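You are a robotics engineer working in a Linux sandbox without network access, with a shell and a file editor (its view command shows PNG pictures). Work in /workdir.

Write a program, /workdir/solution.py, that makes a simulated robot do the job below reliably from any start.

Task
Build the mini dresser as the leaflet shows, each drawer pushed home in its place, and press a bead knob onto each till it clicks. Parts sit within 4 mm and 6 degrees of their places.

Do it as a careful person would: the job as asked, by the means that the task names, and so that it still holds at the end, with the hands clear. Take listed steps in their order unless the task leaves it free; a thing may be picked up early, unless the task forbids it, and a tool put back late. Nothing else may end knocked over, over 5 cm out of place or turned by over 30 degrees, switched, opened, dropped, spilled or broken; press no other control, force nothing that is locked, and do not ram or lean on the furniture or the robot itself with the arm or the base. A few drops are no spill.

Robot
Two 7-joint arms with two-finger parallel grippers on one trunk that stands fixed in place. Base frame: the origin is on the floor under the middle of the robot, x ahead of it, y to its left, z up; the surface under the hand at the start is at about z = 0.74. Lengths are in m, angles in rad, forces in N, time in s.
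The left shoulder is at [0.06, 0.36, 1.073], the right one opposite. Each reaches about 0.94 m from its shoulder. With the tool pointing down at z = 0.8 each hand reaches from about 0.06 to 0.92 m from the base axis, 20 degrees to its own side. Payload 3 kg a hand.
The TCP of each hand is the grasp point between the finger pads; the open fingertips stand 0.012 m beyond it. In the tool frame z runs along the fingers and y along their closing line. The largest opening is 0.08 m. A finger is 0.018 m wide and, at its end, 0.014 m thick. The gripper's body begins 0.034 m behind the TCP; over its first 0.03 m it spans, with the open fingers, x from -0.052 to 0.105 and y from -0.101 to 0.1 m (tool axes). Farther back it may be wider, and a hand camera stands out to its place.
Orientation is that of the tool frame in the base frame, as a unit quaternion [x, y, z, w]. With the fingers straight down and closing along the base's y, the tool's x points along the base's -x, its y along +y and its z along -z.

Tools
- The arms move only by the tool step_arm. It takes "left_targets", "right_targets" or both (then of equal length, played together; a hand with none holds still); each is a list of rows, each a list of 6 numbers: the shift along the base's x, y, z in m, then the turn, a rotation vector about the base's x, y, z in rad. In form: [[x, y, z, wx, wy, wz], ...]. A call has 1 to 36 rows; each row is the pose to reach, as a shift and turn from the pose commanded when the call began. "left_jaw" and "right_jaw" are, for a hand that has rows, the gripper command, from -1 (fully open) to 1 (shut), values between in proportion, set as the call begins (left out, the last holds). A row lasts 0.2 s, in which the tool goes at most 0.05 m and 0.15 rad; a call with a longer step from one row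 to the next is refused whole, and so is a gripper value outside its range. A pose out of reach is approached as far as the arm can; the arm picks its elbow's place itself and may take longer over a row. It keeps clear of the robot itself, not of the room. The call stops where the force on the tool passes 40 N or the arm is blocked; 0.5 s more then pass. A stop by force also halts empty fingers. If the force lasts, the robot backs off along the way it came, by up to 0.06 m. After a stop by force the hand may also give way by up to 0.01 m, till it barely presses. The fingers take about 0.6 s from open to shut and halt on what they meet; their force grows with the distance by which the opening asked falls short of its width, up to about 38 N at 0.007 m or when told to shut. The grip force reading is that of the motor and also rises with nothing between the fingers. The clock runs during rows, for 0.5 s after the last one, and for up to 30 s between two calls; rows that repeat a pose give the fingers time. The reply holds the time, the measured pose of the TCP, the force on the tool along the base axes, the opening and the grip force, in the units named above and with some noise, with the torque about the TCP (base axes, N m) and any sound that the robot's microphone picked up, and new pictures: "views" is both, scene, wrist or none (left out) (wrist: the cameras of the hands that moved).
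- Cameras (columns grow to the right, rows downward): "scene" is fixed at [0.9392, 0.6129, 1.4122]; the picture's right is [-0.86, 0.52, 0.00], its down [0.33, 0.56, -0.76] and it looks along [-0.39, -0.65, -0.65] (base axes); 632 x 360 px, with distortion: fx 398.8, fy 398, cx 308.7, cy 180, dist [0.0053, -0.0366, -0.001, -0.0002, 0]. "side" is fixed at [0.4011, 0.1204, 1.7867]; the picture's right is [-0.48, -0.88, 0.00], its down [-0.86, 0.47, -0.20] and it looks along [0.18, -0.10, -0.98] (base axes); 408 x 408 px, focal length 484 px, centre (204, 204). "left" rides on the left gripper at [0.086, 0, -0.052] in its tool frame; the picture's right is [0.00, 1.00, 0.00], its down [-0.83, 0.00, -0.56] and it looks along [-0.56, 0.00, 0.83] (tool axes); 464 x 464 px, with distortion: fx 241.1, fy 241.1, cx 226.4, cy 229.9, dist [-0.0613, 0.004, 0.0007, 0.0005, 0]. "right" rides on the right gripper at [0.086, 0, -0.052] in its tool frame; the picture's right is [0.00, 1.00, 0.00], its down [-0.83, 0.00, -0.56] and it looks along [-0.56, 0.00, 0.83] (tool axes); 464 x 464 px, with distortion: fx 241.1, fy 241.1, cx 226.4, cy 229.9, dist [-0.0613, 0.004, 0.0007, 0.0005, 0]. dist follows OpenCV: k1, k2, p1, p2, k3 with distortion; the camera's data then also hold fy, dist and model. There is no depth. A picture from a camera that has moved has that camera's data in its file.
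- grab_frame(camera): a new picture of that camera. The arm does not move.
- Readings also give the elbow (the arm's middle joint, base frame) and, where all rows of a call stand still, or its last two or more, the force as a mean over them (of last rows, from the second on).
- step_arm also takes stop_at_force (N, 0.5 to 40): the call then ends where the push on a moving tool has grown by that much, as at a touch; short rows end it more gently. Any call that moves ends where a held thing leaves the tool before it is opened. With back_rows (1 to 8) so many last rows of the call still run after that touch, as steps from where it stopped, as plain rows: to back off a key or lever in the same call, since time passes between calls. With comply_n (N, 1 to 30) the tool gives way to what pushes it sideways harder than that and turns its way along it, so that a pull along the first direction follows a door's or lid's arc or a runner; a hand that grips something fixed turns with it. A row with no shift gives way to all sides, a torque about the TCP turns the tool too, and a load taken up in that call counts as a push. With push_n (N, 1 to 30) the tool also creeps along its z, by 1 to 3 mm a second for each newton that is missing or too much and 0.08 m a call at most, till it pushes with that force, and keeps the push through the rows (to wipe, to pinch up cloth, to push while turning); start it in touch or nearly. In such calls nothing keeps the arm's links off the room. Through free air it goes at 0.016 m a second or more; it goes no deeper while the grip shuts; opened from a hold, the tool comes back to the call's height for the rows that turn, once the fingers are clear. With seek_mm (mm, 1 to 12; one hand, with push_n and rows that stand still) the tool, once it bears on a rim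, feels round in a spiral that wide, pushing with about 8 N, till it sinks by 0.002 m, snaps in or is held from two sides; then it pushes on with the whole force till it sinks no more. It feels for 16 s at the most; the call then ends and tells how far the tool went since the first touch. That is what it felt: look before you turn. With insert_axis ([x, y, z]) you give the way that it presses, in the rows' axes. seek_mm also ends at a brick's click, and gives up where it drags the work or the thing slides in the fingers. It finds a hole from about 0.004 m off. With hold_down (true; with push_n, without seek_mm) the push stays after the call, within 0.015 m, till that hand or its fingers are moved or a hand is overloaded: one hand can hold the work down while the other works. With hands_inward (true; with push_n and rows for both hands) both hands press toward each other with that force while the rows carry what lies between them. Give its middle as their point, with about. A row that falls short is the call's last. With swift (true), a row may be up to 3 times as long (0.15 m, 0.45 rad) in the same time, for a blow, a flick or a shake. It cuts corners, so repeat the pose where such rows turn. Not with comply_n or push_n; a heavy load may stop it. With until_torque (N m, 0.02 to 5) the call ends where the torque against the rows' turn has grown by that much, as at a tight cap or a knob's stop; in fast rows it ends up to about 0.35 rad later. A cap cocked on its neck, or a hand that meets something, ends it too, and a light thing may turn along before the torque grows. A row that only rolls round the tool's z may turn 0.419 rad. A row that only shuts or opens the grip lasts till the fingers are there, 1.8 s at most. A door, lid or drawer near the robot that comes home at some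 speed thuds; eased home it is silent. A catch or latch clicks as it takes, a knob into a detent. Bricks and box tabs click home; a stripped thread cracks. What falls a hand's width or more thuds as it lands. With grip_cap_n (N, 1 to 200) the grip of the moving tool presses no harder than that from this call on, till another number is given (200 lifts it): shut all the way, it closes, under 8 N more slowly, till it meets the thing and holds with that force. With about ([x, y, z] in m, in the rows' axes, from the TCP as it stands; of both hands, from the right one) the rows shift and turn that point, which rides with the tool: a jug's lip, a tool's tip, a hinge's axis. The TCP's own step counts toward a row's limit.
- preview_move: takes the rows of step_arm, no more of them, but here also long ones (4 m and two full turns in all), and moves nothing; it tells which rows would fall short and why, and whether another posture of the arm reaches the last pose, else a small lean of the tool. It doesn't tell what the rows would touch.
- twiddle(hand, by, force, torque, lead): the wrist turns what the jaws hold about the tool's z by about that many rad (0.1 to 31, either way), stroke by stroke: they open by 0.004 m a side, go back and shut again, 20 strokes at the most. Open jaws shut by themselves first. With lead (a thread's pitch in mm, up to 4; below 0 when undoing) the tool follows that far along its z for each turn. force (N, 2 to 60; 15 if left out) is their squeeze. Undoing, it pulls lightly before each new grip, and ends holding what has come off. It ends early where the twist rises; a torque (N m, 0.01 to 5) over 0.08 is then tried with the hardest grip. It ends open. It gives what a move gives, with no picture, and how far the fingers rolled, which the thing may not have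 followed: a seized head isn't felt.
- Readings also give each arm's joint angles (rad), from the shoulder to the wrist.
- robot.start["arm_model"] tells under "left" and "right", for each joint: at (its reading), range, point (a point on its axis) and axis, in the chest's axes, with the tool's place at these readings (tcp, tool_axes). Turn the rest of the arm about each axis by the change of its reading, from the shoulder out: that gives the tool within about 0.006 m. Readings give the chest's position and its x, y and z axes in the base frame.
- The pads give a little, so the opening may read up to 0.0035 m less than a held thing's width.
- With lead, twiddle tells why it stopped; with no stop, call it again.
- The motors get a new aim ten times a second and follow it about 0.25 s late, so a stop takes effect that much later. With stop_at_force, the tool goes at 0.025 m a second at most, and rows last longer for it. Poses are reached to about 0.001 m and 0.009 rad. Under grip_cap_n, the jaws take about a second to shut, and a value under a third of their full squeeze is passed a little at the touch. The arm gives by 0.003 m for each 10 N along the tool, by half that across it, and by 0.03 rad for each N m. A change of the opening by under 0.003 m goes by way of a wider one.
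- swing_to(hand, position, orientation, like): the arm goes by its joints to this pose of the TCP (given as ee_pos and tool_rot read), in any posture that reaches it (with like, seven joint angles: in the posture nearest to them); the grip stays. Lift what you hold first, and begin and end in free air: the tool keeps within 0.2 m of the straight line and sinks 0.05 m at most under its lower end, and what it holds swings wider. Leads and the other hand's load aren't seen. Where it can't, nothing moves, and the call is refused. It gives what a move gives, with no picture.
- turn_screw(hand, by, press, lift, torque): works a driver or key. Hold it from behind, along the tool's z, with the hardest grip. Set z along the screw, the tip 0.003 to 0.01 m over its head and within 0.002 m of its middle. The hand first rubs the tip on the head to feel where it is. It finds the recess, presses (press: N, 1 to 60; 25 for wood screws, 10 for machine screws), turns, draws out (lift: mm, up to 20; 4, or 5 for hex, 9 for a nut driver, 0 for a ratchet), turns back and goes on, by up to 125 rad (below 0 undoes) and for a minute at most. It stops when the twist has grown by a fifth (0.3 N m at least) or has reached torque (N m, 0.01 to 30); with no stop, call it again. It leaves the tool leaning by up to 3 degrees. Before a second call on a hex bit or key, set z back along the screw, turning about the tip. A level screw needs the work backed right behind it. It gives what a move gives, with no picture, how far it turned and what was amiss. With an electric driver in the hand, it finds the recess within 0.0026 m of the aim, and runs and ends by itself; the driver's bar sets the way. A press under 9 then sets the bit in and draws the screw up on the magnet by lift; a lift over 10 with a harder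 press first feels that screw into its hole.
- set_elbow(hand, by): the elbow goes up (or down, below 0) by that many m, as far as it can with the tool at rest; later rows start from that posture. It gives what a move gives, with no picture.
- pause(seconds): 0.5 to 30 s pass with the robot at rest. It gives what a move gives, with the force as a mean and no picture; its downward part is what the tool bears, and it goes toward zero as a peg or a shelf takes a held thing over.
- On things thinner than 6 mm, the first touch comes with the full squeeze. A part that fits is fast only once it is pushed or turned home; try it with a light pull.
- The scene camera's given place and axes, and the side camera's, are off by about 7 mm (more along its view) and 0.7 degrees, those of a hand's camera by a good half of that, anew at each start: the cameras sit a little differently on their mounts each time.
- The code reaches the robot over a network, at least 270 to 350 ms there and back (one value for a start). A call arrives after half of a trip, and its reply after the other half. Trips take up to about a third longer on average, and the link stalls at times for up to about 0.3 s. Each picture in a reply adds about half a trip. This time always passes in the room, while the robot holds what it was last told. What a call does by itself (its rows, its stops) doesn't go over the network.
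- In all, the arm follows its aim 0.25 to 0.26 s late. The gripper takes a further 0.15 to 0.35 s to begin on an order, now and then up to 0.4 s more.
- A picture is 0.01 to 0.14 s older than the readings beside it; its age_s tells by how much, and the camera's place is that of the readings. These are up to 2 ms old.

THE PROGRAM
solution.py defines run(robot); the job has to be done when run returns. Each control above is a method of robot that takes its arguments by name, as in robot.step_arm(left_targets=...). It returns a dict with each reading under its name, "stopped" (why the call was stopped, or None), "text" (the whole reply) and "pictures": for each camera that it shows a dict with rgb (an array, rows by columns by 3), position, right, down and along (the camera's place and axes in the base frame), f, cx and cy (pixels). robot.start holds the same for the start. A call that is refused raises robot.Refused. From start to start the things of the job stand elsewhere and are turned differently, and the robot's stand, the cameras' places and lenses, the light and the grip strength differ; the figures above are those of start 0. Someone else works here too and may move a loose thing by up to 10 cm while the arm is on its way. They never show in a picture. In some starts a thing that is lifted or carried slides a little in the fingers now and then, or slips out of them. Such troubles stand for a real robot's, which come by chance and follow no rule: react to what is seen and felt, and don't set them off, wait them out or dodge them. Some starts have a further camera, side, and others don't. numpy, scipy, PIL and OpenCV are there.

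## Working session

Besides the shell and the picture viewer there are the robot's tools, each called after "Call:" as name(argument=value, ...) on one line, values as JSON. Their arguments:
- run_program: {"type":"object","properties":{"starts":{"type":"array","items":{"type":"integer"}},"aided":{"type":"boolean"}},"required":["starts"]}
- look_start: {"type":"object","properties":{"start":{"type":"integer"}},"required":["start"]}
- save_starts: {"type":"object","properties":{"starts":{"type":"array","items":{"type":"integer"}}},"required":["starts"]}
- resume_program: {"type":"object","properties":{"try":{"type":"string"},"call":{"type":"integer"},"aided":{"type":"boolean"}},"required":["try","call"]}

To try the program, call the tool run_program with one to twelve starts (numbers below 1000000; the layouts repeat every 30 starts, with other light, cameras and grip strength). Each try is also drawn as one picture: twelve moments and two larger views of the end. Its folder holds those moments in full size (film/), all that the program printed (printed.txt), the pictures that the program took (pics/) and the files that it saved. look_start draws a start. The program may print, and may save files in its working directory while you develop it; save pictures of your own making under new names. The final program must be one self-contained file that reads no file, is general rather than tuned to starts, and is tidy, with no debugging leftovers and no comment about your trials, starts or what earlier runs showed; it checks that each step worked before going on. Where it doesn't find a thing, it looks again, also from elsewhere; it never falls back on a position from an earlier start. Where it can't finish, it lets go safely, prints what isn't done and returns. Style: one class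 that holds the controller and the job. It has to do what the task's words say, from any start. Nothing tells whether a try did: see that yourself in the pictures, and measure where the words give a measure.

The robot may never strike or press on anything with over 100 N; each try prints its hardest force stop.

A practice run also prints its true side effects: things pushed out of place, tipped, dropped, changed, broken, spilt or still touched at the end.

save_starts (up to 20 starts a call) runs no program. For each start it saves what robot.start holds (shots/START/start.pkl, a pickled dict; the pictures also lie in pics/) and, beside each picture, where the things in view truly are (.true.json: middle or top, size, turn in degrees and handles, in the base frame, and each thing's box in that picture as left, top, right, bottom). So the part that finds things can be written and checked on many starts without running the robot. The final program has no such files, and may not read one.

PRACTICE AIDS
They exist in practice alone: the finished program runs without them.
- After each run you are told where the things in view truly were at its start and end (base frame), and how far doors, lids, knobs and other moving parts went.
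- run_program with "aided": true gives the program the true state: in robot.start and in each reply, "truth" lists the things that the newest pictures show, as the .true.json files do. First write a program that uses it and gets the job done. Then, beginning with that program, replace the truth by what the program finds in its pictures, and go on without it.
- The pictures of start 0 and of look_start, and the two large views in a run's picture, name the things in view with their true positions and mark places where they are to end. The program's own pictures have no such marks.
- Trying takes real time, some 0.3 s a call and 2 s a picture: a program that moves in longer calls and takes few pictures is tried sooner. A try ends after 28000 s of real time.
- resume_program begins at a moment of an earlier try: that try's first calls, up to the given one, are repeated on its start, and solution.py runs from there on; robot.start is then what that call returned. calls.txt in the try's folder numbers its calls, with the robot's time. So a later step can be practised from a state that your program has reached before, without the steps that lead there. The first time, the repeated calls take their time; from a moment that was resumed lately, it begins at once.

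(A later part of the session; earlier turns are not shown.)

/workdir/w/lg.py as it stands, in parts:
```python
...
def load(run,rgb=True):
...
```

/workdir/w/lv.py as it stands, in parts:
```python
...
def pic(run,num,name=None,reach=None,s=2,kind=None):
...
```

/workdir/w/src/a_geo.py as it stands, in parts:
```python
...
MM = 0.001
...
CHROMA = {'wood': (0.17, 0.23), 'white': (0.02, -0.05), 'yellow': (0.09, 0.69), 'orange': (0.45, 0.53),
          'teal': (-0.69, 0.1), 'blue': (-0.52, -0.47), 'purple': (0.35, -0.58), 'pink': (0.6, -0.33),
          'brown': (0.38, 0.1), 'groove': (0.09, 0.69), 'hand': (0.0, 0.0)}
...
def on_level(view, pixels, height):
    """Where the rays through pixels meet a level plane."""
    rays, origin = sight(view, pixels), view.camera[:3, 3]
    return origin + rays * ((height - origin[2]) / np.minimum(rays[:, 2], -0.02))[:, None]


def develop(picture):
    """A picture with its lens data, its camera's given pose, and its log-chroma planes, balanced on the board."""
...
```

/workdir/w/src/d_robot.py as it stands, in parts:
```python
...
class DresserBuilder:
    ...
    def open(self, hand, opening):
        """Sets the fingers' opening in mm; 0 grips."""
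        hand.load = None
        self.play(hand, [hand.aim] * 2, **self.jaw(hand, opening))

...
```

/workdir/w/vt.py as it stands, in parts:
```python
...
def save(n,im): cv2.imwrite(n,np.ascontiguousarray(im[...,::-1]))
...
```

Call:
save_starts(starts=[1040,1041,1042,1043,1044,1045,1046,1047,1048,1049,1050,1051,1052,1053,1054,1055,1056,1057,1058,1059])

```text
shots/1040: start.pkl, pics/000_scene.true.json, pics/000_right.true.json, pics/000_left.true.json, pics/000_side.true.json
shots/1041: start.pkl, pics/000_scene.true.json, pics/000_right.true.json, pics/000_left.true.json, pics/000_side.true.json
shots/1042: start.pkl, pics/000_scene.true.json, pics/000_right.true.json, pics/000_left.true.json, pics/000_side.true.json
shots/1043: start.pkl, pics/000_scene.true.json, pics/000_right.true.json, pics/000_left.true.json, pics/000_side.true.json
shots/1044: start.pkl, pics/000_scene.true.json, pics/000_right.true.json, pics/000_left.true.json, pics/000_side.true.json
shots/1045: start.pkl, pics/000_scene.true.json, pics/000_right.true.json, pics/000_left.true.json, pics/000_side.true.json
shots/1046: start.pkl, pics/000_scene.true.json, pics/000_right.true.json, pics/000_left.true.json, pics/000_side.true.json
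shots/1047: start.pkl, pics/000_scene.true.json, pics/000_right.true.json, pics/000_left.true.json, pics/000_side.true.json
shots/1048: start.pkl, pics/000_scene.true.json, pics/000_right.true.json, pics/000_left.true.json, pics/000_side.true.json
shots/1049: start.pkl, pics/000_scene.true.json, pics/000_right.true.json, pics/000_left.true.json, pics/000_side.true.json
shots/1050: start.pkl, pics/000_scene.true.json, pics/000_right.true.json, pics/000_left.true.json, pics/000_side.true.json
shots/1051: start.pkl, pics/000_scene.true.json, pics/000_right.true.json, pics/000_left.true.json, pics/000_side.true.json
shots/1052: start.pkl, pics/000_scene.true.json, pics/000_right.true.json, pics/000_left.true.json, pics/000_side.true.json
shots/1053: start.pkl, pics/000_scene.true.json, pics/000_right.true.json, pics/000_left.true.json, pics/000_side.true.json
shots/1054: start.pkl, pics/000_scene.true.json, pics/000_right.true.json, pics/000_left.true.json, pics/000_side.true.json
shots/1055: start.pkl, pics/000_scene.true.json, pics/000_right.true.json, pics/000_left.true.json, pics/000_side.true.json
shots/1056: start.pkl, pics/000_scene.true.json, pics/000_right.true.json, pics/000_left.true.json, pics/000_side.true.json
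shots/1057: start.pkl, pics/000_scene.true.json, pics/000_right.true.json, pics/000_left.true.json, pics/000_side.true.json
shots/1058: start.pkl, pics/000_scene.true.json, pics/000_right.true.json, pics/000_left.true.json, pics/000_side.true.json
shots/1059: start.pkl, pics/000_scene.true.json, pics/000_right.true.json, pics/000_left.true.json, pics/000_side.true.json
```

```bash
cd /workdir/w; ls ../shots | wc -l; ls ../runs | sed 's/.*start//' | sort -n | uniq | tr '\n' ' '; cat lg.py; cat ../shots/1000/pics/000_left.true.json | head -c 700
```

```text
90
0 1 2 3 4 5 6 21 32 33 35 37 40 43 46 49 51 52 56 57 60 62 63 65 73 81 92 95 98 103 109 111 122 125 128 139 141 142 150 152 153 156 157 161 163 165 170 175 176 179 183 186 210 211 212 213 214 215 216 217 218 219 220 221 222 223 224 225 226 227 228 229 230 231 232 233 import pickle,glob,os,numpy as np,cv2
from scipy.spatial.transform import Rotation as Rot
np.set_printoptions(suppress=True,precision=2,linewidth=170)
def load(run,rgb=True):
    run=run if os.path.isdir(run) else '/workdir/runs/'+run
    L=pickle.load(open(run+'/log.pkl','rb'))
    if rgb:
        files={c:sorted(glob.glob(run+'/pics/*_%s.png'%c),key=lambda f:int(os.path.basename(f).split('_')[0])) for c in('left','right','scene','side')}
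        for e in L:
            if e[0]!='mark':
                for c,p in (e[2].get('pictures') or {}).items():
                    p['file']=files[c].pop(0); p['rgb']=cv2.imread(p['file'])[...,::-1].copy()
    return L
{"time_s": 0.0, "things": [{"name": "side panel", "centre": [0.61, 0.332, 0.805], "size": [0.08, 0.011, 0.114], "yaw": 0.0, "tilt": 0, "foot_top_z": [0.748, 0.861], "box": [267, 240, 292, 317]}, {"name": "middle panel", "centre": [0.61, 0.285, 0.805], "size": [0.08, 0.017, 0.114], "yaw": 0.0, "tilt": 0, "foot_top_z": [0.748, 0.861], "box": [235, 240, 248, 317]}, {"name": "side panel", "centre": [0.61, 0.238, 0.805], "size": [0.08, 0.011, 0.114], "yaw": -180.0, "tilt": 0, "foot_top_z": [0.748, 0.861], "box": [198, 240, 212, 318]}, {"name": "wide panel", "centre": [0.52, 0.285, 0.805], "size": [0.127, 0.005, 0.114], "yaw": -90.0, "tilt": 0, "foot_top_z": [0.748, 0.861], "box": [183, 191, 310, 
```

```bash
cd /workdir/w && cat > t31.py <<'E'
from vt import *
import json
rows=[]
for d in sorted(glob.glob('../shots/*'),key=lambda d:int(d.split('/')[-1])):
    S=pickle.load(open(d+'/start.pkl','rb')); T=json.load(open(d+'/pics/000_side.true.json' if os.path.exists(d+'/pics/000_side.true.json') else d+'/pics/000_scene.true.json'))['things']
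    wp=[t for t in T if t['name']=='wide panel'][0]['centre']; O=np.array(wp)-[-0.065,0.19,0.057]
    for c in 'left','right':
        p=S['pictures'][c]; V=develop(p)
        logs=np.log(cv2.GaussianBlur(V.rgb,(0,0),0.7)+4); ch=logs[...,:2]-logs[...,1:]
        px=np.mgrid[0:464:4,0:464:4].reshape(2,-1).T
        q=(on_level(V,px,0.748)-O)/MM
        on=(q[:,0]>-200)&(q[:,0]<40)&(abs(q[:,1])<360)&(px[:,1]<310)
        c_=ch[px[on,1],px[on,0]]
        m=np.median(c_,0)
        for _ in range(5): m=np.median(c_[(abs(c_-m)<0.08).all(1)],0)
        palm=np.median(ch[452:,150:310].reshape(-1,2),0); lum=np.median(V.rgb[452:,150:310].max(2))
        rows.append([int(d.split('/')[-1]),c=='right',on.mean(),*m,*palm,*(m-palm),V.level,lum,(np.abs(ch-CHROMA['wood'])<0.11).all(2).mean()])
R=np.array(rows); np.save('casts.npy',R)
np.set_printoptions(precision=3)
print('       start right on wood(a,b) palm(a,b) diff(a,b) level lum wooden')
for q in (0,2,10,50,90,98,100): print(q,np.percentile(R,q,axis=0))
print(R.std(0))
print(R[np.argsort(R[:,-1])[:14]])
E
python t31.py
```

```text
       start right on wood(a,b) palm(a,b) diff(a,b) level lum wooden
0 [  0.      0.      0.136  -0.129   0.074  -0.298  -0.208   0.101   0.195 100.66   67.052   0.002]
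2 [  1.58    0.      0.15    0.096   0.156  -0.048  -0.109   0.11    0.211 122.508  74.552   0.139]
10 [  8.9     0.      0.172   0.117   0.188  -0.026  -0.069   0.12    0.23  138.479  86.046   0.167]
50 [1014.5      0.5      0.228    0.157    0.226    0.014   -0.031    0.145    0.26   167.97   108.581    0.22 ]
90 [1050.1      1.       0.314    0.194    0.271    0.06     0.023    0.157    0.281  197.561  145.86     0.291]
98 [1057.42     1.       0.351    0.217    0.289    0.09     0.04     0.167    0.287  215.572  172.423    0.327]
100 [1059.       1.       0.413    0.244    0.298    0.105    0.061    0.169    0.298  240.41   210.521    0.359]
[478.711   0.5     0.055   0.037   0.034   0.041   0.038   0.014   0.02   23.883  24.899   0.051]
[[1056.       1.       0.184   -0.129    0.074   -0.298   -0.208    0.169    0.282  136.242  104.251    0.002]
 [1047.       1.       0.163    0.126    0.135   -0.013   -0.116    0.139    0.25   124.783   95.384    0.129]
 [1053.       0.       0.197    0.097    0.13    -0.048   -0.132    0.145    0.262  160.494  125.196    0.132]
 [1028.       0.       0.138    0.152    0.237    0.004   -0.022    0.148    0.259  211.866  115.046    0.138]
 [1001.       0.       0.157    0.106    0.188   -0.041   -0.073    0.147    0.262  213.885  132.791    0.14 ]
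 [  17.       0.       0.151    0.151    0.235    0.004   -0.022    0.148    0.257  153.242   80.953    0.141]
 [1043.       0.       0.166    0.11     0.194   -0.042   -0.079    0.151    0.273  193.836  116.688    0.145]
 [1031.       0.       0.163    0.192    0.261    0.049   -0.022    0.144    0.283  173.344  104.693    0.151]
 [   8.       0.       0.2      0.105    0.153   -0.028   -0.106    0.133    0.259  169.008  101.8      0.155]
 [1009.       0.       0.157    0.223    0.271    0.091    0.037    0.132    0.234  163.53   120.549    0.156]
 [1039.       0.       0.157    0.155    0.208    0.029   -0.02     0.126    0.228  179.147  114.071    0.158]
 [  27.       0.       0.148    0.168    0.275    0.049    0.033    0.119    0.242  195.239  135.805    0.158]
 [1058.       0.       0.17     0.14     0.274   -0.002    0.001    0.142    0.272  163.024   84.318    0.16 ]
 [1014.       0.       0.167    0.197    0.255    0.047   -0.044    0.15     0.298  169.732   85.003    0.16 ]]
```

Call:
save_starts(starts=[1060,1061,1062,1063,1064,1065,1066,1067,1068,1069,1070,1071,1072,1073,1074,1075,1076,1077,1078,1079])

```text
shots/1060: start.pkl, pics/000_scene.true.json, pics/000_right.true.json, pics/000_left.true.json, pics/000_side.true.json
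shots/1061: start.pkl, pics/000_scene.true.json, pics/000_right.true.json, pics/000_left.true.json, pics/000_side.true.json
shots/1062: start.pkl, pics/000_scene.true.json, pics/000_right.true.json, pics/000_left.true.json, pics/000_side.true.json
shots/1063: start.pkl, pics/000_scene.true.json, pics/000_right.true.json, pics/000_left.true.json, pics/000_side.true.json
shots/1064: start.pkl, pics/000_scene.true.json, pics/000_right.true.json, pics/000_left.true.json, pics/000_side.true.json
shots/1065: start.pkl, pics/000_scene.true.json, pics/000_right.true.json, pics/000_left.true.json, pics/000_side.true.json
shots/1066: start.pkl, pics/000_scene.true.json, pics/000_right.true.json, pics/000_left.true.json, pics/000_side.true.json
shots/1067: start.pkl, pics/000_scene.true.json, pics/000_right.true.json, pics/000_left.true.json, pics/000_side.true.json
shots/1068: start.pkl, pics/000_scene.true.json, pics/000_right.true.json, pics/000_left.true.json, pics/000_side.true.json
shots/1069: start.pkl, pics/000_scene.true.json, pics/000_right.true.json, pics/000_left.true.json, pics/000_side.true.json
shots/1070: start.pkl, pics/000_scene.true.json, pics/000_right.true.json, pics/000_left.true.json, pics/000_side.true.json
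shots/1071: start.pkl, pics/000_scene.true.json, pics/000_right.true.json, pics/000_left.true.json, pics/000_side.true.json
shots/1072: start.pkl, pics/000_scene.true.json, pics/000_right.true.json, pics/000_left.true.json, pics/000_side.true.json
shots/1073: start.pkl, pics/000_scene.true.json, pics/000_right.true.json, pics/000_left.true.json, pics/000_side.true.json
shots/1074: start.pkl, pics/000_scene.true.json, pics/000_right.true.json, pics/000_left.true.json, pics/000_side.true.json
shots/1075: start.pkl, pics/000_scene.true.json, pics/000_right.true.json, pics/000_left.true.json, pics/000_side.true.json
shots/1076: start.pkl, pics/000_scene.true.json, pics/000_right.true.json, pics/000_left.true.json, pics/000_side.true.json
shots/1077: start.pkl, pics/000_scene.true.json, pics/000_right.true.json, pics/000_left.true.json, pics/000_side.true.json
shots/1078: start.pkl, pics/000_scene.true.json, pics/000_right.true.json, pics/000_left.true.json, pics/000_side.true.json
shots/1079: start.pkl, pics/000_scene.true.json, pics/000_right.true.json, pics/000_left.true.json, pics/000_side.true.json
```

Call:
save_starts(starts=[1080,1081,1082,1083,1084,1085,1086,1087,1088,1089,1090,1091,1092,1093,1094,1095,1096,1097,1098,1099])

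```text
shots/1080: start.pkl, pics/000_scene.true.json, pics/000_right.true.json, pics/000_left.true.json, pics/000_side.true.json
shots/1081: start.pkl, pics/000_scene.true.json, pics/000_right.true.json, pics/000_left.true.json, pics/000_side.true.json
shots/1082: start.pkl, pics/000_scene.true.json, pics/000_right.true.json, pics/000_left.true.json, pics/000_side.true.json
shots/1083: start.pkl, pics/000_scene.true.json, pics/000_right.true.json, pics/000_left.true.json, pics/000_side.true.json
shots/1084: start.pkl, pics/000_scene.true.json, pics/000_right.true.json, pics/000_left.true.json, pics/000_side.true.json
shots/1085: start.pkl, pics/000_scene.true.json, pics/000_right.true.json, pics/000_left.true.json, pics/000_side.true.json
shots/1086: start.pkl, pics/000_scene.true.json, pics/000_right.true.json, pics/000_left.true.json, pics/000_side.true.json
shots/1087: start.pkl, pics/000_scene.true.json, pics/000_right.true.json, pics/000_left.true.json, pics/000_side.true.json
shots/1088: start.pkl, pics/000_scene.true.json, pics/000_right.true.json, pics/000_left.true.json, pics/000_side.true.json
shots/1089: start.pkl, pics/000_scene.true.json, pics/000_right.true.json, pics/000_left.true.json, pics/000_side.true.json
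shots/1090: start.pkl, pics/000_scene.true.json, pics/000_right.true.json, pics/000_left.true.json, pics/000_side.true.json
shots/1091: start.pkl, pics/000_scene.true.json, pics/000_right.true.json, pics/000_left.true.json, pics/000_side.true.json
shots/1092: start.pkl, pics/000_scene.true.json, pics/000_right.true.json, pics/000_left.true.json, pics/000_side.true.json
shots/1093: start.pkl, pics/000_scene.true.json, pics/000_right.true.json, pics/000_left.true.json, pics/000_side.true.json
shots/1094: start.pkl, pics/000_scene.true.json, pics/000_right.true.json, pics/000_left.true.json, pics/000_side.true.json
shots/1095: start.pkl, pics/000_scene.true.json, pics/000_right.true.json, pics/000_left.true.json, pics/000_side.true.json
shots/1096: start.pkl, pics/000_scene.true.json, pics/000_right.true.json, pics/000_left.true.json, pics/000_side.true.json
shots/1097: start.pkl, pics/000_scene.true.json, pics/000_right.true.json, pics/000_left.true.json, pics/000_side.true.json
shots/1098: start.pkl, pics/000_scene.true.json, pics/000_right.true.json, pics/000_left.true.json, pics/000_side.true.json
shots/1099: start.pkl, pics/000_scene.true.json, pics/000_right.true.json, pics/000_left.true.json, pics/000_side.true.json
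```

Call:
save_starts(starts=[1100,1101,1102,1103,1104,1105,1106,1107,1108,1109,1110,1111,1112,1113,1114,1115,1116,1117,1118,1119])

```text
shots/1100: start.pkl, pics/000_scene.true.json, pics/000_right.true.json, pics/000_left.true.json, pics/000_side.true.json
shots/1101: start.pkl, pics/000_scene.true.json, pics/000_right.true.json, pics/000_left.true.json, pics/000_side.true.json
shots/1102: start.pkl, pics/000_scene.true.json, pics/000_right.true.json, pics/000_left.true.json, pics/000_side.true.json
shots/1103: start.pkl, pics/000_scene.true.json, pics/000_right.true.json, pics/000_left.true.json, pics/000_side.true.json
shots/1104: start.pkl, pics/000_scene.true.json, pics/000_right.true.json, pics/000_left.true.json, pics/000_side.true.json
shots/1105: start.pkl, pics/000_scene.true.json, pics/000_right.true.json, pics/000_left.true.json, pics/000_side.true.json
shots/1106: start.pkl, pics/000_scene.true.json, pics/000_right.true.json, pics/000_left.true.json, pics/000_side.true.json
shots/1107: start.pkl, pics/000_scene.true.json, pics/000_right.true.json, pics/000_left.true.json, pics/000_side.true.json
shots/1108: start.pkl, pics/000_scene.true.json, pics/000_right.true.json, pics/000_left.true.json, pics/000_side.true.json
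shots/1109: start.pkl, pics/000_scene.true.json, pics/000_right.true.json, pics/000_left.true.json, pics/000_side.true.json
shots/1110: start.pkl, pics/000_scene.true.json, pics/000_right.true.json, pics/000_left.true.json, pics/000_side.true.json
shots/1111: start.pkl, pics/000_scene.true.json, pics/000_right.true.json, pics/000_left.true.json, pics/000_side.true.json
shots/1112: start.pkl, pics/000_scene.true.json, pics/000_right.true.json, pics/000_left.true.json, pics/000_side.true.json
shots/1113: start.pkl, pics/000_scene.true.json, pics/000_right.true.json, pics/000_left.true.json, pics/000_side.true.json
shots/1114: start.pkl, pics/000_scene.true.json, pics/000_right.true.json, pics/000_left.true.json, pics/000_side.true.json
shots/1115: start.pkl, pics/000_scene.true.json, pics/000_right.true.json, pics/000_left.true.json, pics/000_side.true.json
shots/1116: start.pkl, pics/000_scene.true.json, pics/000_right.true.json, pics/000_left.true.json, pics/000_side.true.json
shots/1117: start.pkl, pics/000_scene.true.json, pics/000_right.true.json, pics/000_left.true.json, pics/000_side.true.json
shots/1118: start.pkl, pics/000_scene.true.json, pics/000_right.true.json, pics/000_left.true.json, pics/000_side.true.json
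shots/1119: start.pkl, pics/000_scene.true.json, pics/000_right.true.json, pics/000_left.true.json, pics/000_side.true.json
```

```bash
cd /workdir/w && cat > t32.py <<'E'
from vt import *
import json
rows=[];ims={}
for d in sorted(glob.glob('../shots/*'),key=lambda d:int(d.split('/')[-1])):
    S=pickle.load(open(d+'/start.pkl','rb')); n=int(d.split('/')[-1])
    for c in 'left','right':
        p=S['pictures'][c]; rgb=p['rgb'].astype(np.float32); V=develop(p)
        logs=np.log(cv2.GaussianBlur(V.rgb,(0,0),0.7)+4); ch=logs[...,:2]-logs[...,1:]
        palm=np.median(ch[452:,150:310].reshape(-1,2),0)
        g=rgb.mean(2); noise=np.median(abs(g-cv2.blur(g,(3,3))))/np.median(g)*100
        gx=np.hypot(*np.gradient(cv2.GaussianBlur(g,(0,0),.6))); g2=np.hypot(*np.gradient(cv2.GaussianBlur(g,(0,0),2))); sharp=np.percentile(gx,99.7)/np.percentile(g2,99.7)
        rows.append([n,c=='right',*palm,np.linalg.norm(palm-[.014,-.031]),V.level,noise,sharp,(rgb.max(2)>253).mean(),p['f']]); ims[n,c=='right']=p['rgb']
R=np.array(rows); np.set_printoptions(precision=3)
print('start right palm(a,b) cast level noise sharp clipped f')
for q in (0,1,10,50,90,99,100): print(q,np.percentile(R,q,axis=0))
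pick=[*np.argsort(-R[:,4])[:3],*np.argsort(R[:,5])[:1],*np.argsort(-R[:,6])[:1],*np.argsort(R[:,7])[:1],*np.argsort(-R[:,8])[:2]]
print(R[pick]); print(np.sort(R[:,4])[-10:])
I=[ims[R[i,0],R[i,1]][::-1,::-1,::-1] for i in pick]
cv2.imwrite('a.png',np.vstack([np.hstack(I[:4]),np.hstack(I[4:])]))
E
python t32.py
```

```text
start right palm(a,b) cast level noise sharp clipped f
0 [  0.      0.     -0.298  -0.208   0.002 100.66    0.359   1.492   0.    241.1  ]
1 [  1.      0.     -0.055  -0.116   0.004 118.632   0.378   1.647   0.    241.1  ]
10 [ 14.9     0.     -0.028  -0.07    0.013 139.946   0.41    1.804   0.    241.1  ]
50 [1044.5      0.5      0.016   -0.03     0.036  168.908    0.479    2.124    0.     241.1  ]
90 [1104.1      1.       0.059    0.022    0.079  197.831    0.557    2.525    0.001  241.1  ]
99 [1118.       1.       0.091    0.051    0.119  216.27     0.656    2.93     0.196  241.1  ]
100 [1119.       1.       0.105    0.061    0.359  240.41     0.705    3.139    0.329  241.1  ]
[[1056.       1.      -0.298   -0.208    0.359  136.242    0.519    1.689    0.     241.1  ]
 [1103.       0.      -0.023   -0.151    0.125  193.381    0.472    1.99     0.016  241.1  ]
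 [  29.       0.       0.089    0.061    0.119  180.089    0.451    2.357    0.     241.1  ]
 [   6.       1.       0.04     0.023    0.06   100.66     0.705    2.506    0.     241.1  ]
 [   6.       1.       0.04     0.023    0.06   100.66     0.705    2.506    0.     241.1  ]
 [1118.       1.       0.005   -0.037    0.01   184.395    0.461    1.492    0.     241.1  ]
 [1102.       1.       0.03    -0.051    0.025  215.926    0.379    2.238    0.329  241.1  ]
 [1008.       0.      -0.008   -0.021    0.025  239.404    0.403    2.164    0.271  241.1  ]]
[0.1   0.1   0.102 0.103 0.107 0.109 0.119 0.119 0.125 0.359]
```

View /workdir/w/a.png

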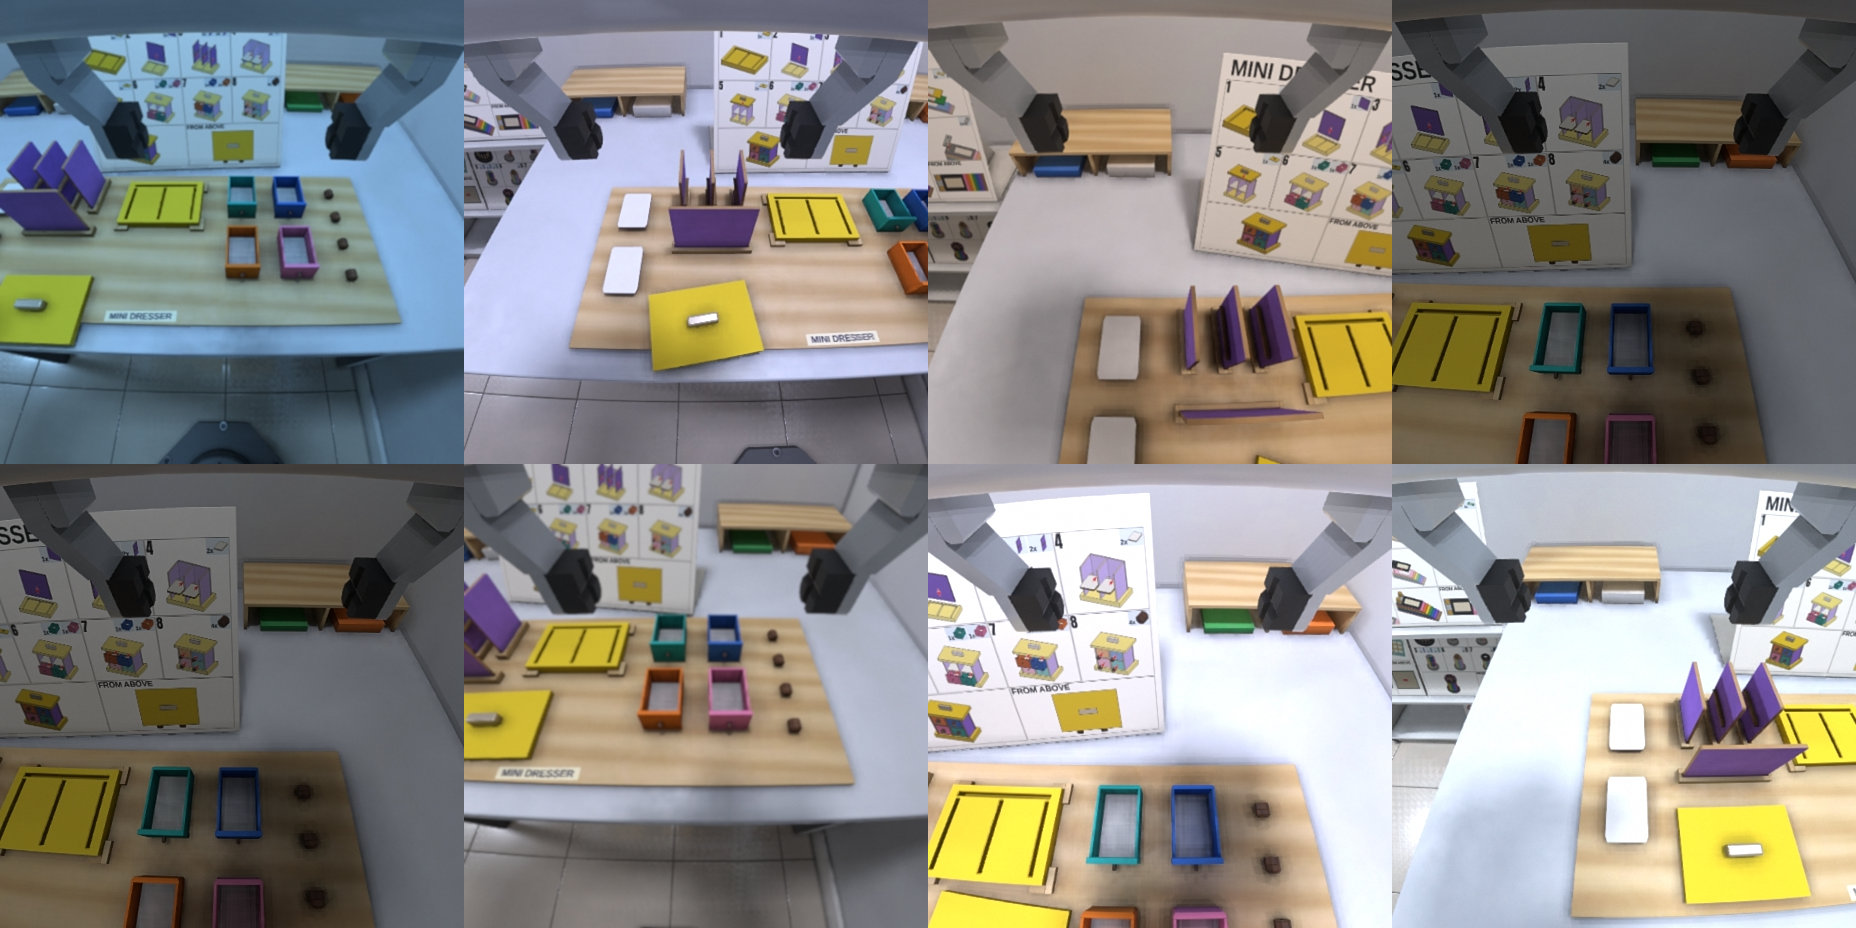

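```bash
cd /workdir/w && cat > t33.py <<'E'
from vt import *
np.set_printoptions(precision=3)
A=[]
for d in sorted(glob.glob('../runs/027_*')+glob.glob('../runs/020_*')):
  for c in 'left','right':
    rows=[]
    for f in sorted(glob.glob(d+'/pics/*_%s.png'%c),key=lambda f:int(os.path.basename(f).split('_')[0]))[::2]:
        rgb=cv2.GaussianBlur(cv2.imread(f)[...,::-1].astype(np.float32),(0,0),0.7)
        logs=np.log(cv2.GaussianBlur(rgb,(0,0),0.7)+4); ch=logs[...,:2]-logs[...,1:]
        palm=np.median(ch[452:,150:310].reshape(-1,2),0)
        ch=ch-palm+np.float32([0.025,-0.03])
        w=(np.abs(ch-CHROMA['wood'])<0.11).all(2)
        rows.append([*palm,w.mean(),*(np.median(ch[w],0)-CHROMA['wood'])])
    R=np.array(rows); A.append(R)
    if R[:,:2].std(0).max()>0.02 or abs(R[:,:2].mean(0)).max()>0.1: print(d[-12:],c,'palm',R[:,:2].mean(0),R[:,:2].std(0),'min wooden',R[:,2].min().round(3),'res',R[:,3:].min(0),R[:,3:].max(0))
A=np.vstack(A)
for q in (0,0.5,5,50,95,99.5,100): print(q,np.percentile(A,q,axis=0))
E
python t33.py
```

```text
020_start210 left palm [ 0.023 -0.078] [0.078 0.175] min wooden 0.0 res [-0.095 -0.086] [0.043 0.07 ]
020_start210 right palm [-0.013 -0.102] [0.02  0.032] min wooden 0.122 res [-0.045 -0.083] [0.028 0.027]
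020_start211 left palm [ 0.01  -0.033] [0.029 0.042] min wooden 0.197 res [-0.061 -0.086] [0.008 0.023]
020_start211 right palm [ 0.078 -0.009] [0.016 0.024] min wooden 0.126 res [-0.064 -0.062] [0.005 0.015]
020_start212 left palm [0.007 0.021] [0.028 0.058] min wooden 0.075 res [-0.074 -0.094] [0.017 0.018]
020_start212 right palm [ 0.006 -0.06 ] [0.085 0.162] min wooden 0.0 res [-0.096 -0.093] [0.033 0.066]
020_start213 left palm [0.102 0.086] [0.039 0.081] min wooden 0.047 res [-0.064 -0.083] [0.009 0.067]
020_start213 right palm [0.084 0.015] [0.02  0.036] min wooden 0.12 res [-0.07  -0.083] [0.015 0.039]
020_start214 left palm [0.056 0.016] [0.036 0.077] min wooden 0.029 res [-0.054 -0.086] [0.013 0.018]
020_start214 right palm [ 0.034 -0.019] [0.02  0.025] min wooden 0.12 res [-0.063 -0.069] [0.006 0.027]
020_start215 left palm [ 0.021 -0.063] [0.022 0.034] min wooden 0.181 res [-0.041 -0.059] [0.023 0.04 ]
020_start216 left palm [ 0.024 -0.019] [0.03  0.044] min wooden 0.176 res [-0.059 -0.075] [0.012 0.053]
020_start216 right palm [0.06  0.006] [0.019 0.035] min wooden 0.069 res [-0.07 -0.1 ] [-0.021 -0.003]
020_start217 left palm [ 0.014 -0.002] [0.028 0.041] min wooden 0.194 res [-0.058 -0.074] [0.021 0.057]
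020_start217 right palm [-0.005 -0.027] [0.015 0.02 ] min wooden 0.159 res [-0.033 -0.025] [0.024 0.052]
020_start218 left palm [ 0.006 -0.043] [0.029 0.045] min wooden 0.142 res [-0.062 -0.077] [0.013 0.032]
020_start218 right palm [ 0.001 -0.047] [0.014 0.024] min wooden 0.183 res [-0.039 -0.062] [0.011 0.027]
020_start219 left palm [0.101 0.059] [0.03  0.057] min wooden 0.121 res [-0.055 -0.073] [0.015 0.039]
020_start219 right palm [0.057 0.016] [0.011 0.024] min wooden 0.164 res [-0.037 -0.041] [-0.     0.013]
020_start220 left palm [0.032 0.002] [0.031 0.065] min wooden 0.058 res [-0.062 -0.084] [0.009 0.047]
020_start220 right palm [ 0.002 -0.044] [0.019 0.026] min wooden 0.12 res [-0.051 -0.045] [0.019 0.037]
020_start221 left palm [0.062 0.014] [0.034 0.046] min wooden 0.133 res [-0.066 -0.087] [0.006 0.056]
020_start221 right palm [0.045 0.101] [0.054 0.379] min wooden 0.0 res [nan nan] [nan nan]
027_start222 left palm [ 0.025 -0.026] [0.03  0.048] min wooden 0.178 res [-0.06  -0.082] [0.019 0.06 ]
027_start222 right palm [ 0.012 -0.019] [0.012 0.02 ] min wooden 0.171 res [-0.023 -0.036] [0.028 0.04 ]
027_start223 left palm [0.016 0.004] [0.024 0.039] min wooden 0.195 res [-0.051 -0.079] [0.012 0.039]
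027_start223 right palm [-0.128 -0.093] [0.018 0.024] min wooden 0.132 res [-0.068 -0.072] [0.008 0.013]
027_start224 left palm [ 0.054 -0.005] [0.022 0.034] min wooden 0.234 res [-0.054 -0.076] [0.016 0.04 ]
027_start225 left palm [0.04  0.038] [0.036 0.078] min wooden 0.025 res [-0.053 -0.088] [0.013 0.052]
027_start225 right palm [ 0.043 -0.007] [0.016 0.032] min wooden 0.131 res [-0.046 -0.087] [0.008 0.019]
027_start226 left palm [ 0.04 -0.02] [0.029 0.046] min wooden 0.167 res [-0.058 -0.075] [0.019 0.039]
027_start227 left palm [0.052 0.015] [0.031 0.046] min wooden 0.183 res [-0.062 -0.079] [0.02  0.044]
027_start227 right palm [0.057 0.005] [0.019 0.025] min wooden 0.117 res [-0.068 -0.059] [0.017 0.036]
027_start228 left palm [ 0.01 -0.04] [0.032 0.052] min wooden 0.184 res [-0.054 -0.083] [0.006 0.074]
027_start228 right palm [0.039 0.016] [0.016 0.024] min wooden 0.129 res [-0.058 -0.052] [0.005 0.041]
027_start229 left palm [0.067 0.052] [0.033 0.055] min wooden 0.079 res [-0.067 -0.095] [0.003 0.047]
027_start230 left palm [0.11  0.062] [0.026 0.054] min wooden 0.02 res [-0.083 -0.097] [0.03  0.008]
027_start230 right palm [ 0.057 -0.037] [0.018 0.026] min wooden 0.125 res [-0.064 -0.058] [0.011 0.025]
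027_start231 left palm [0.038 0.005] [0.034 0.052] min wooden 0.108 res [-0.074 -0.091] [0.006 0.062]
027_start231 right palm [ 0.034 -0.024] [0.017 0.02 ] min wooden 0.191 res [-0.046 -0.051] [0.015 0.023]
027_start232 left palm [0.016 0.04 ] [0.026 0.046] min wooden 0.185 res [-0.041 -0.074] [0.011 0.04 ]
027_start233 left palm [0.1   0.019] [0.03  0.045] min wooden 0.178 res [-0.063 -0.079] [0.021 0.053]
027_start233 right palm [0.155 0.032] [0.014 0.015] min wooden 0.118 res [-0.059 -0.044] [0.006 0.016]
0 [-0.166 -0.879  0.       nan    nan]
0.5 [-0.129 -0.127  0.007    nan    nan]
5 [-0.02  -0.089  0.13     nan    nan]
50 [ 0.032 -0.018  0.333    nan    nan]
95 [0.127 0.119 0.589   nan   nan]
99.5 [0.181 0.221 0.651   nan   nan]
100 [0.341 1.507 0.665   nan   nan]
numpy/_core/fromnumeric.py:3860: RuntimeWarning: Mean of empty slice.
  return _methods._mean(a, axis=axis, dtype=dtype,
numpy/_core/_methods.py:136: RuntimeWarning: invalid value encountered in divide
  ret = um.true_divide(
```

```bash
cd /workdir/w && python lv.py 027_start224 'left shelf' -a | grep -v 'fit left' | cut -c1-200 | head -24; python t17.py 027 2>/dev/null | cut -c1-200 | head -50; cat build.py
```

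```text
#168 step left shelf 0
  #170 316s l r13 [-23.3 336.0 63.9 -0.4 14.4 -0.2] F [-1.2 1.1 0.1] w66.1  
  #173 318s l r1 [-23.7 334.4 42.5 0.1 13.8 -0.2] F [-0.7 -1.0 -0.5] w66.1  
  #174 321s l r9 [-23.4 335.2 3.5 0.1 13.8 -0.2] F [-0.5 0.0 -0.7] w66.1  
  #175 323s l r5 [-24.6 333.8 -1.3 0.1 13.8 -0.2] F [0.1 0.5 0.2] w66.1  
  #176 324s l r1 [-24.0 334.7 -2.2 0.2 14.1 0.5] F [0.3 0.6 0.7] w66.1  
  #177 326s l r2 [-24.1 335.0 -2.3 -0.4 14.1 0.4] F [-0.9 0.3 0.8] w53.5  
  #178 327s l r2 [-24.6 334.0 12.8 -0.4 14.0 0.4] F [-0.6 1.3 -0.6] w53.5  
  #179 332s l r17 [-140.3 29.6 53.1 0.0 14.4 0.1] F [-0.7 0.1 -0.6] w53.1  
   fit plinth 0.06 v[43] seat [0.0 0.0 0.0 0.0 0.0 0.0] 
   setback left shelf the left shelf is not seen in the fingers
#181 step left shelf 1
   fit plinth 0.06 v[45] seat [0.0 0.0 0.0 0.0 0.0 0.0] 
   setback left shelf the left shelf is not seen in the fingers
#183 step left shelf 2
   fit plinth 0.06 v[47] seat [0.0 0.0 0.0 0.0 0.0 0.0] 
   setback left shelf the left shelf is not seen in the fingers
#185 step left shelf 3
   fit plinth 0.06 v[49] seat [0.0 0.0 0.0 0.0 0.0 0.0] 
   setback left shelf the left shelf is not seen in the fingers
#187 step left shelf 4
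   fit plinth 0.06 v[51] seat [0.0 0.0 0.0 0.0 0.0 0.0] 
   setback left shelf the left shelf is not seen in the fingers
#189 step left shelf 5
027_start222 picks 28
027_start223 picks 8 
     slide right panel [  8.6   0.1 -17.2  -0.6  -9.7  -0. ] pick2 
     DROP top left #196 pick7: before [-0.4  0.2 24.7] after [  17.1 -165.1   66.9] dt 1.5..4.8  
     slide top [ 1.1  0.9 -6.  -0.3 -0.8 -0.1] pick8
027_start224 picks 6
027_start225 picks 30 
     DROP right shelf left #147 pick5: before [-1.5  0.3 14.8] after [   7.5 -297.    46.4] dt 1.3..4.4 
027_start226 picks 30 
     DROP right shelf left #147 pick5: before [-0.9 -0.4 15. ] after [-60.8   0.3  57.8] dt 1.3..6.6 
027_start227 picks 32 
     slide orange drawer [ -3.   -0.9 -15.1   0.1   1.3  -0.8] pick16
027_start228 picks 28
027_start229 picks 28
027_start230 picks 28
027_start231 picks 32 
     slide teal drawer [ -8.1   0.6 -19.7   0.1  -0.3   0.6] pick13 
     DROP blue drawer left #473 pick21: before [ 1.  -0.8 14.9] after [ 43.5 -29.6  71.7] dt 1.3..3.5 
027_start232 picks 28
027_start233 picks 28
import sys,re
src=''.join(open('/workdir/w/src/%s.py'%f).read() for f in('a_geo','b_kit','c_fit','d_robot'))
def rep(a,b):
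    global src
    assert src.count(a)==1,a; src=src.replace(a,b)
if 'final' in sys.argv:
    src='\n'.join(l for l in src.split('\n') if not l.endswith('#DBG')); src=re.sub(r'\n{4,}','\n\n\n',src)
else: src+=open('/workdir/w/rec.py').read()
if 'carcass' in sys.argv: rep('''        self.stand_by()\n        self.search(self.right''','''        return\n        self.search(self.right''')
if 'hard' in sys.argv:
    rep('''            self.creep(self.bearing(hand, peg @ at(8, dy, dz)), force)\n''','''            self.deaf = 'blue' in part.name\n            self.creep(self.bearing(hand, peg @ at(8, dy, dz)), force)\n''')
    rep('''        if 'snap' in self.text or''','''        if getattr(self, 'deaf', 0): pass\n        elif 'snap' in self.text or''')
    rep('''        self.back_off(21)\n        part.pose = self.seat(part)\n''','''        self.back_off(21)\n        self.clicked |= self.deaf; self.deaf = False\n        part.pose = self.seat(part)\n''')
for a in sys.argv[1:]:
    if a.startswith('{'): src+=open('/workdir/w/faults.py').read()%a
compile(src,'solution.py','exec'); open('/workdir/solution.py','w').write(src); print(src.count('\n'),'lines')
```

```bash
cd /workdir/w && cat > t34.py <<'E'
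from lv import *
import collections
S=collections.defaultdict(list)
for d in sorted(sum((glob.glob('../runs/'+g) for g in sys.argv[1:]),[])):
    L=load(d,False); step=''; last=[]; held=False
    M=[e[2] for e in L if e[0]=='mark']
    for i,a in enumerate(M):
        if a[0]=='step': step=a[1]
        if a[0] in('fit','spot','cal'):
            kind=a[1].split()[-1]
            nxt=next((b for b in M[i+1:] if not(b[0]=='fit' and b[1]==a[1] and b[5]==a[5])),('',))
            if M[i+1:i+2] and M[i+1] is not nxt: last.append(a[4]); continue
            sc=max(last+[a[4]]); last=[]
            tag='gauge' if nxt[0]=='slid' or (nxt[0]=='setback' and 'fingers' in nxt[2]) else a[0]
            S[step.split()[-1] if step else 'survey',tag,kind,len(a[5])].append((round(float(sc),2),d[-3:],a[5][0],a[1]))
for k,v in S.items():
    v.sort(); print(k,len(v),np.round(np.percentile([x[0] for x in v],[5,25,50,90]),2).tolist(),v[:3])
E
python t34.py '027*' '020*'
```

```text
('survey', 'cal', 'plinth', 5) 48 [0.91, 0.92, 0.94, 0.96] [(0.9, '216', 3, 'plinth'), (0.9, '225', 4, 'plinth'), (0.91, '214', 3, 'plinth')]
('survey', 'spot', 'panel', 1) 96 [0.45, 0.54, 0.6, 0.67] [(0.42, '215', 14, 'right panel'), (0.43, '226', 14, 'right panel'), (0.44, '213', 14, 'right panel')]
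('survey', 'spot', 'shelf', 1) 48 [0.49, 0.57, 0.68, 0.93] [(0.42, '233', 13, 'left shelf'), (0.45, '232', 13, 'left shelf'), (0.48, '212', 13, 'right shelf')]
('survey', 'spot', 'top', 1) 24 [0.71, 0.78, 0.81, 0.9] [(0.67, '225', 13, 'top'), (0.7, '215', 14, 'top'), (0.74, '221', 14, 'top')]
('panel', 'fit', 'panel', 1) 96 [0.66, 0.71, 0.74, 0.84] [(0.63, '215', 25, 'middle panel'), (0.64, '215', 30, 'left panel'), (0.64, '216', 26, 'middle panel')]
('panel', 'fit', 'plinth', 1) 214 [0.65, 0.75, 0.79, 0.85] [(0.56, '216', 32, 'plinth'), (0.56, '218', 18, 'plinth'), (0.57, '218', 16, 'plinth')]
('panel', 'gauge', 'panel', 2) 118 [0.46, 0.65, 0.72, 0.85] [(0.35, '225', 28, 'middle panel'), (0.35, '225', 33, 'left panel'), (0.36, '231', 29, 'middle panel')]
('panel', 'fit', 'panel', 2) 96 [0.49, 0.6, 0.69, 0.8] [(0.31, '219', 28, 'middle panel'), (0.39, '225', 20, 'back panel'), (0.44, '213', 20, 'back panel')]
('shelf', 'fit', 'shelf', 1) 56 [0.75, 0.84, 0.87, 0.96] [(0.16, '226', 39, 'right shelf'), (0.71, '216', 41, 'left shelf'), (0.74, '212', 40, 'left shelf')]
('shelf', 'fit', 'plinth', 1) 97 [0.06, 0.64, 0.73, 0.82] [(0.06, '224', 43, 'plinth'), (0.06, '224', 45, 'plinth'), (0.06, '224', 47, 'plinth')]
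('shelf', 'gauge', 'shelf', 2) 52 [0.08, 0.8, 0.86, 0.91] [(0.08, '224', 43, 'left shelf'), (0.08, '224', 45, 'left shelf'), (0.08, '224', 47, 'left shelf')]
('shelf', 'fit', 'panel', 2) 90 [0.59, 0.65, 0.7, 0.82] [(0.54, '228', 42, 'middle panel'), (0.56, '216', 42, 'middle panel'), (0.57, '233', 45, 'middle panel')]
('shelf', 'fit', 'shelf', 2) 45 [0.72, 0.77, 0.82, 0.88] [(0.7, '210', 40, 'right shelf'), (0.72, '222', 45, 'left shelf'), (0.72, '233', 42, 'right shelf')]
('top', 'fit', 'top', 1) 48 [0.44, 0.6, 0.71, 0.84] [(0.38, '220', 46, 'top'), (0.43, '222', 48, 'top'), (0.44, '214', 52, 'top')]
('top', 'fit', 'plinth', 1) 55 [0.5, 0.68, 0.75, 0.86] [(0.0, '214', 58, 'plinth'), (0.0, '214', 60, 'plinth'), (0.5, '213', 53, 'plinth')]
('top', 'gauge', 'top', 2) 33 [0.59, 0.63, 0.65, 0.7] [(0.57, '214', 58, 'top'), (0.58, '214', 56, 'top'), (0.59, '210', 49, 'top')]
('top', 'fit', 'panel', 2) 132 [0.29, 0.41, 0.52, 0.81] [(0.11, '210', 51, 'back panel'), (0.19, '232', 52, 'back panel'), (0.22, '229', 52, 'back panel')]
('top', 'fit', 'top', 2) 22 [0.69, 0.71, 0.74, 0.77] [(0.62, '231', 52, 'top'), (0.69, '214', 60, 'top'), (0.7, '210', 53, 'top')]
('top', 'spot', 'drawer', 1) 88 [0.51, 0.6, 0.69, 0.83] [(0.45, '222', 53, 'pink drawer'), (0.46, '228', 52, 'pink drawer'), (0.47, '213', 57, 'pink drawer')]
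('top', 'spot', 'knob', 1) 84 [0.46, 0.56, 0.62, 0.73] [(0.42, '222', 53, 'blue knob'), (0.44, '231', 54, 'blue knob'), (0.46, '211', 51, 'blue knob')]
('drawer', 'fit', 'drawer', 1) 282 [0.47, 0.65, 0.7, 0.81] [(0.0, '233', 63, 'teal drawer'), (0.01, '227', 54, 'pink drawer'), (0.01, '228', 58, 'orange drawer')]
('drawer', 'fit', 'plinth', 1) 173 [0.46, 0.53, 0.59, 0.69] [(0.36, '215', 68, 'plinth'), (0.39, '214', 80, 'plinth'), (0.4, '229', 68, 'plinth')]
('drawer', 'gauge', 'drawer', 1) 89 [0.59, 0.63, 0.64, 0.68] [(0.06, '227', 74, 'blue drawer'), (0.58, '215', 58, 'pink drawer'), (0.59, '210', 58, 'pink drawer')]
('drawer', 'fit', 'panel', 1) 172 [0.15, 0.35, 0.5, 0.77] [(0.02, '214', 65, 'middle panel'), (0.02, '214', 71, 'middle panel'), (0.02, '231', 67, 'middle panel')]
('knob', 'fit', 'knob', 1) 286 [0.34, 0.51, 0.61, 0.71] [(0.2, '231', 92, 'blue knob'), (0.21, '211', 81, 'blue knob'), (0.22, '214', 98, 'blue knob')]
('knob', 'fit', 'plinth', 1) 172 [0.48, 0.54, 0.6, 0.68] [(0.07, '214', 97, 'plinth'), (0.36, '229', 88, 'plinth'), (0.42, '229', 80, 'plinth')]
('knob', 'fit', 'drawer', 1) 86 [0.48, 0.6, 0.72, 0.87] [(0.11, '214', 97, 'blue drawer'), (0.36, '216', 71, 'pink drawer'), (0.44, '215', 76, 'pink drawer')]
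('knob', 'gauge', 'knob', 1) 86 [0.42, 0.6, 0.66, 0.73] [(0.34, '213', 81, 'teal knob'), (0.38, '225', 76, 'pink knob'), (0.41, '232', 81, 'teal knob')]
('knob', 'spot', 'knob', 1) 2 [0.62, 0.64, 0.66, 0.7] [(0.62, '231', 92, 'blue knob'), (0.71, '211', 81, 'blue knob')]
('drawer', 'spot', 'drawer', 1) 13 [0.56, 0.62, 0.69, 0.8] [(0.56, '222', 54, 'pink drawer'), (0.56, '231', 75, 'blue drawer'), (0.6, '228', 58, 'orange drawer')]
('top', 'spot', 'top', 1) 3 [0.75, 0.77, 0.8, 0.86] [(0.74, '223', 50, 'top'), (0.8, '214', 53, 'top'), (0.88, '215', 48, 'top')]
('shelf', 'spot', 'shelf', 1) 4 [0.76, 0.79, 0.82, 0.9] [(0.75, '219', 36, 'right shelf'), (0.8, '226', 38, 'right shelf'), (0.85, '225', 38, 'right shelf')]
```

```bash
cd /workdir/w && python - <<'E'
from lv import *
I=[pic(r,n)[0].raw[::-1,::-1,::-1] for r,n in(('027_start227',74),('020_start214',58),('020_start214',97),('020_start214',65))]
cv2.imwrite('a.png',np.hstack(I))
E
python lv.py 027_start227 'blue drawer' | cut -c1-170 | grep -v 'fit blue' | head -20; cat ../runs/020_start214/printed.txt
```

```text
#442 step blue drawer 0
   setback blue drawer the blue drawer is not seen in the fingers
#476 step blue drawer 1
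   spot blue drawer 0.72 v[75] at [-189.9 -1.5 2.4 0.0 0.0 -1.5] 
   slid blue drawer [-0.4 -0.1 0.2 0.1 2.1 0.4]
   sway blue drawer [0.2 0.3]
   enter blue drawer [-22.1 -0.0 2.3 -0.2 0.2 -0.0] [0.3 0.1 -1.2]
   creep [2.8 0.4 -0.0] [-0.0 -0.3 0.1]
   creep [2.9 0.5 0.1] [-0.1 -0.1 -0.2]
   creep [2.0 -0.2 0.3] [0.2 -0.5 0.2]
   creep [0.7 -0.1 0.1] [0.3 0.4 -0.1]
   creep [-0.3 -0.4 0.2] [-0.4 0.3 0.1]
   creep [7.5 -0.3 0.3] [-0.6 -0.1 0.5]
   creep [7.4 0.4 0.5] [0.2 -0.8 -0.3]
   creep [6.1 -0.2 -0.8] [-0.0 -0.3 0.4]
   creep [5.7 0.7 0.3] [-0.3 0.5 -0.3]
   creep [4.6 -0.3 0.3] [0.9 -0.0 0.1]
   creep [3.2 0.1 0.4] [-0.0 -0.3 0.5]
   creep [3.0 0.0 -0.6] [-0.3 -0.4 0.5]
   creep [2.1 -0.8 -0.5] [-1.0 -0.3 -0.5]
top: the top slipped out of the fingers
teal drawer: the teal drawer slipped out of the fingers
blue knob: the blue knob is not seen in its place
The dresser is built.
```

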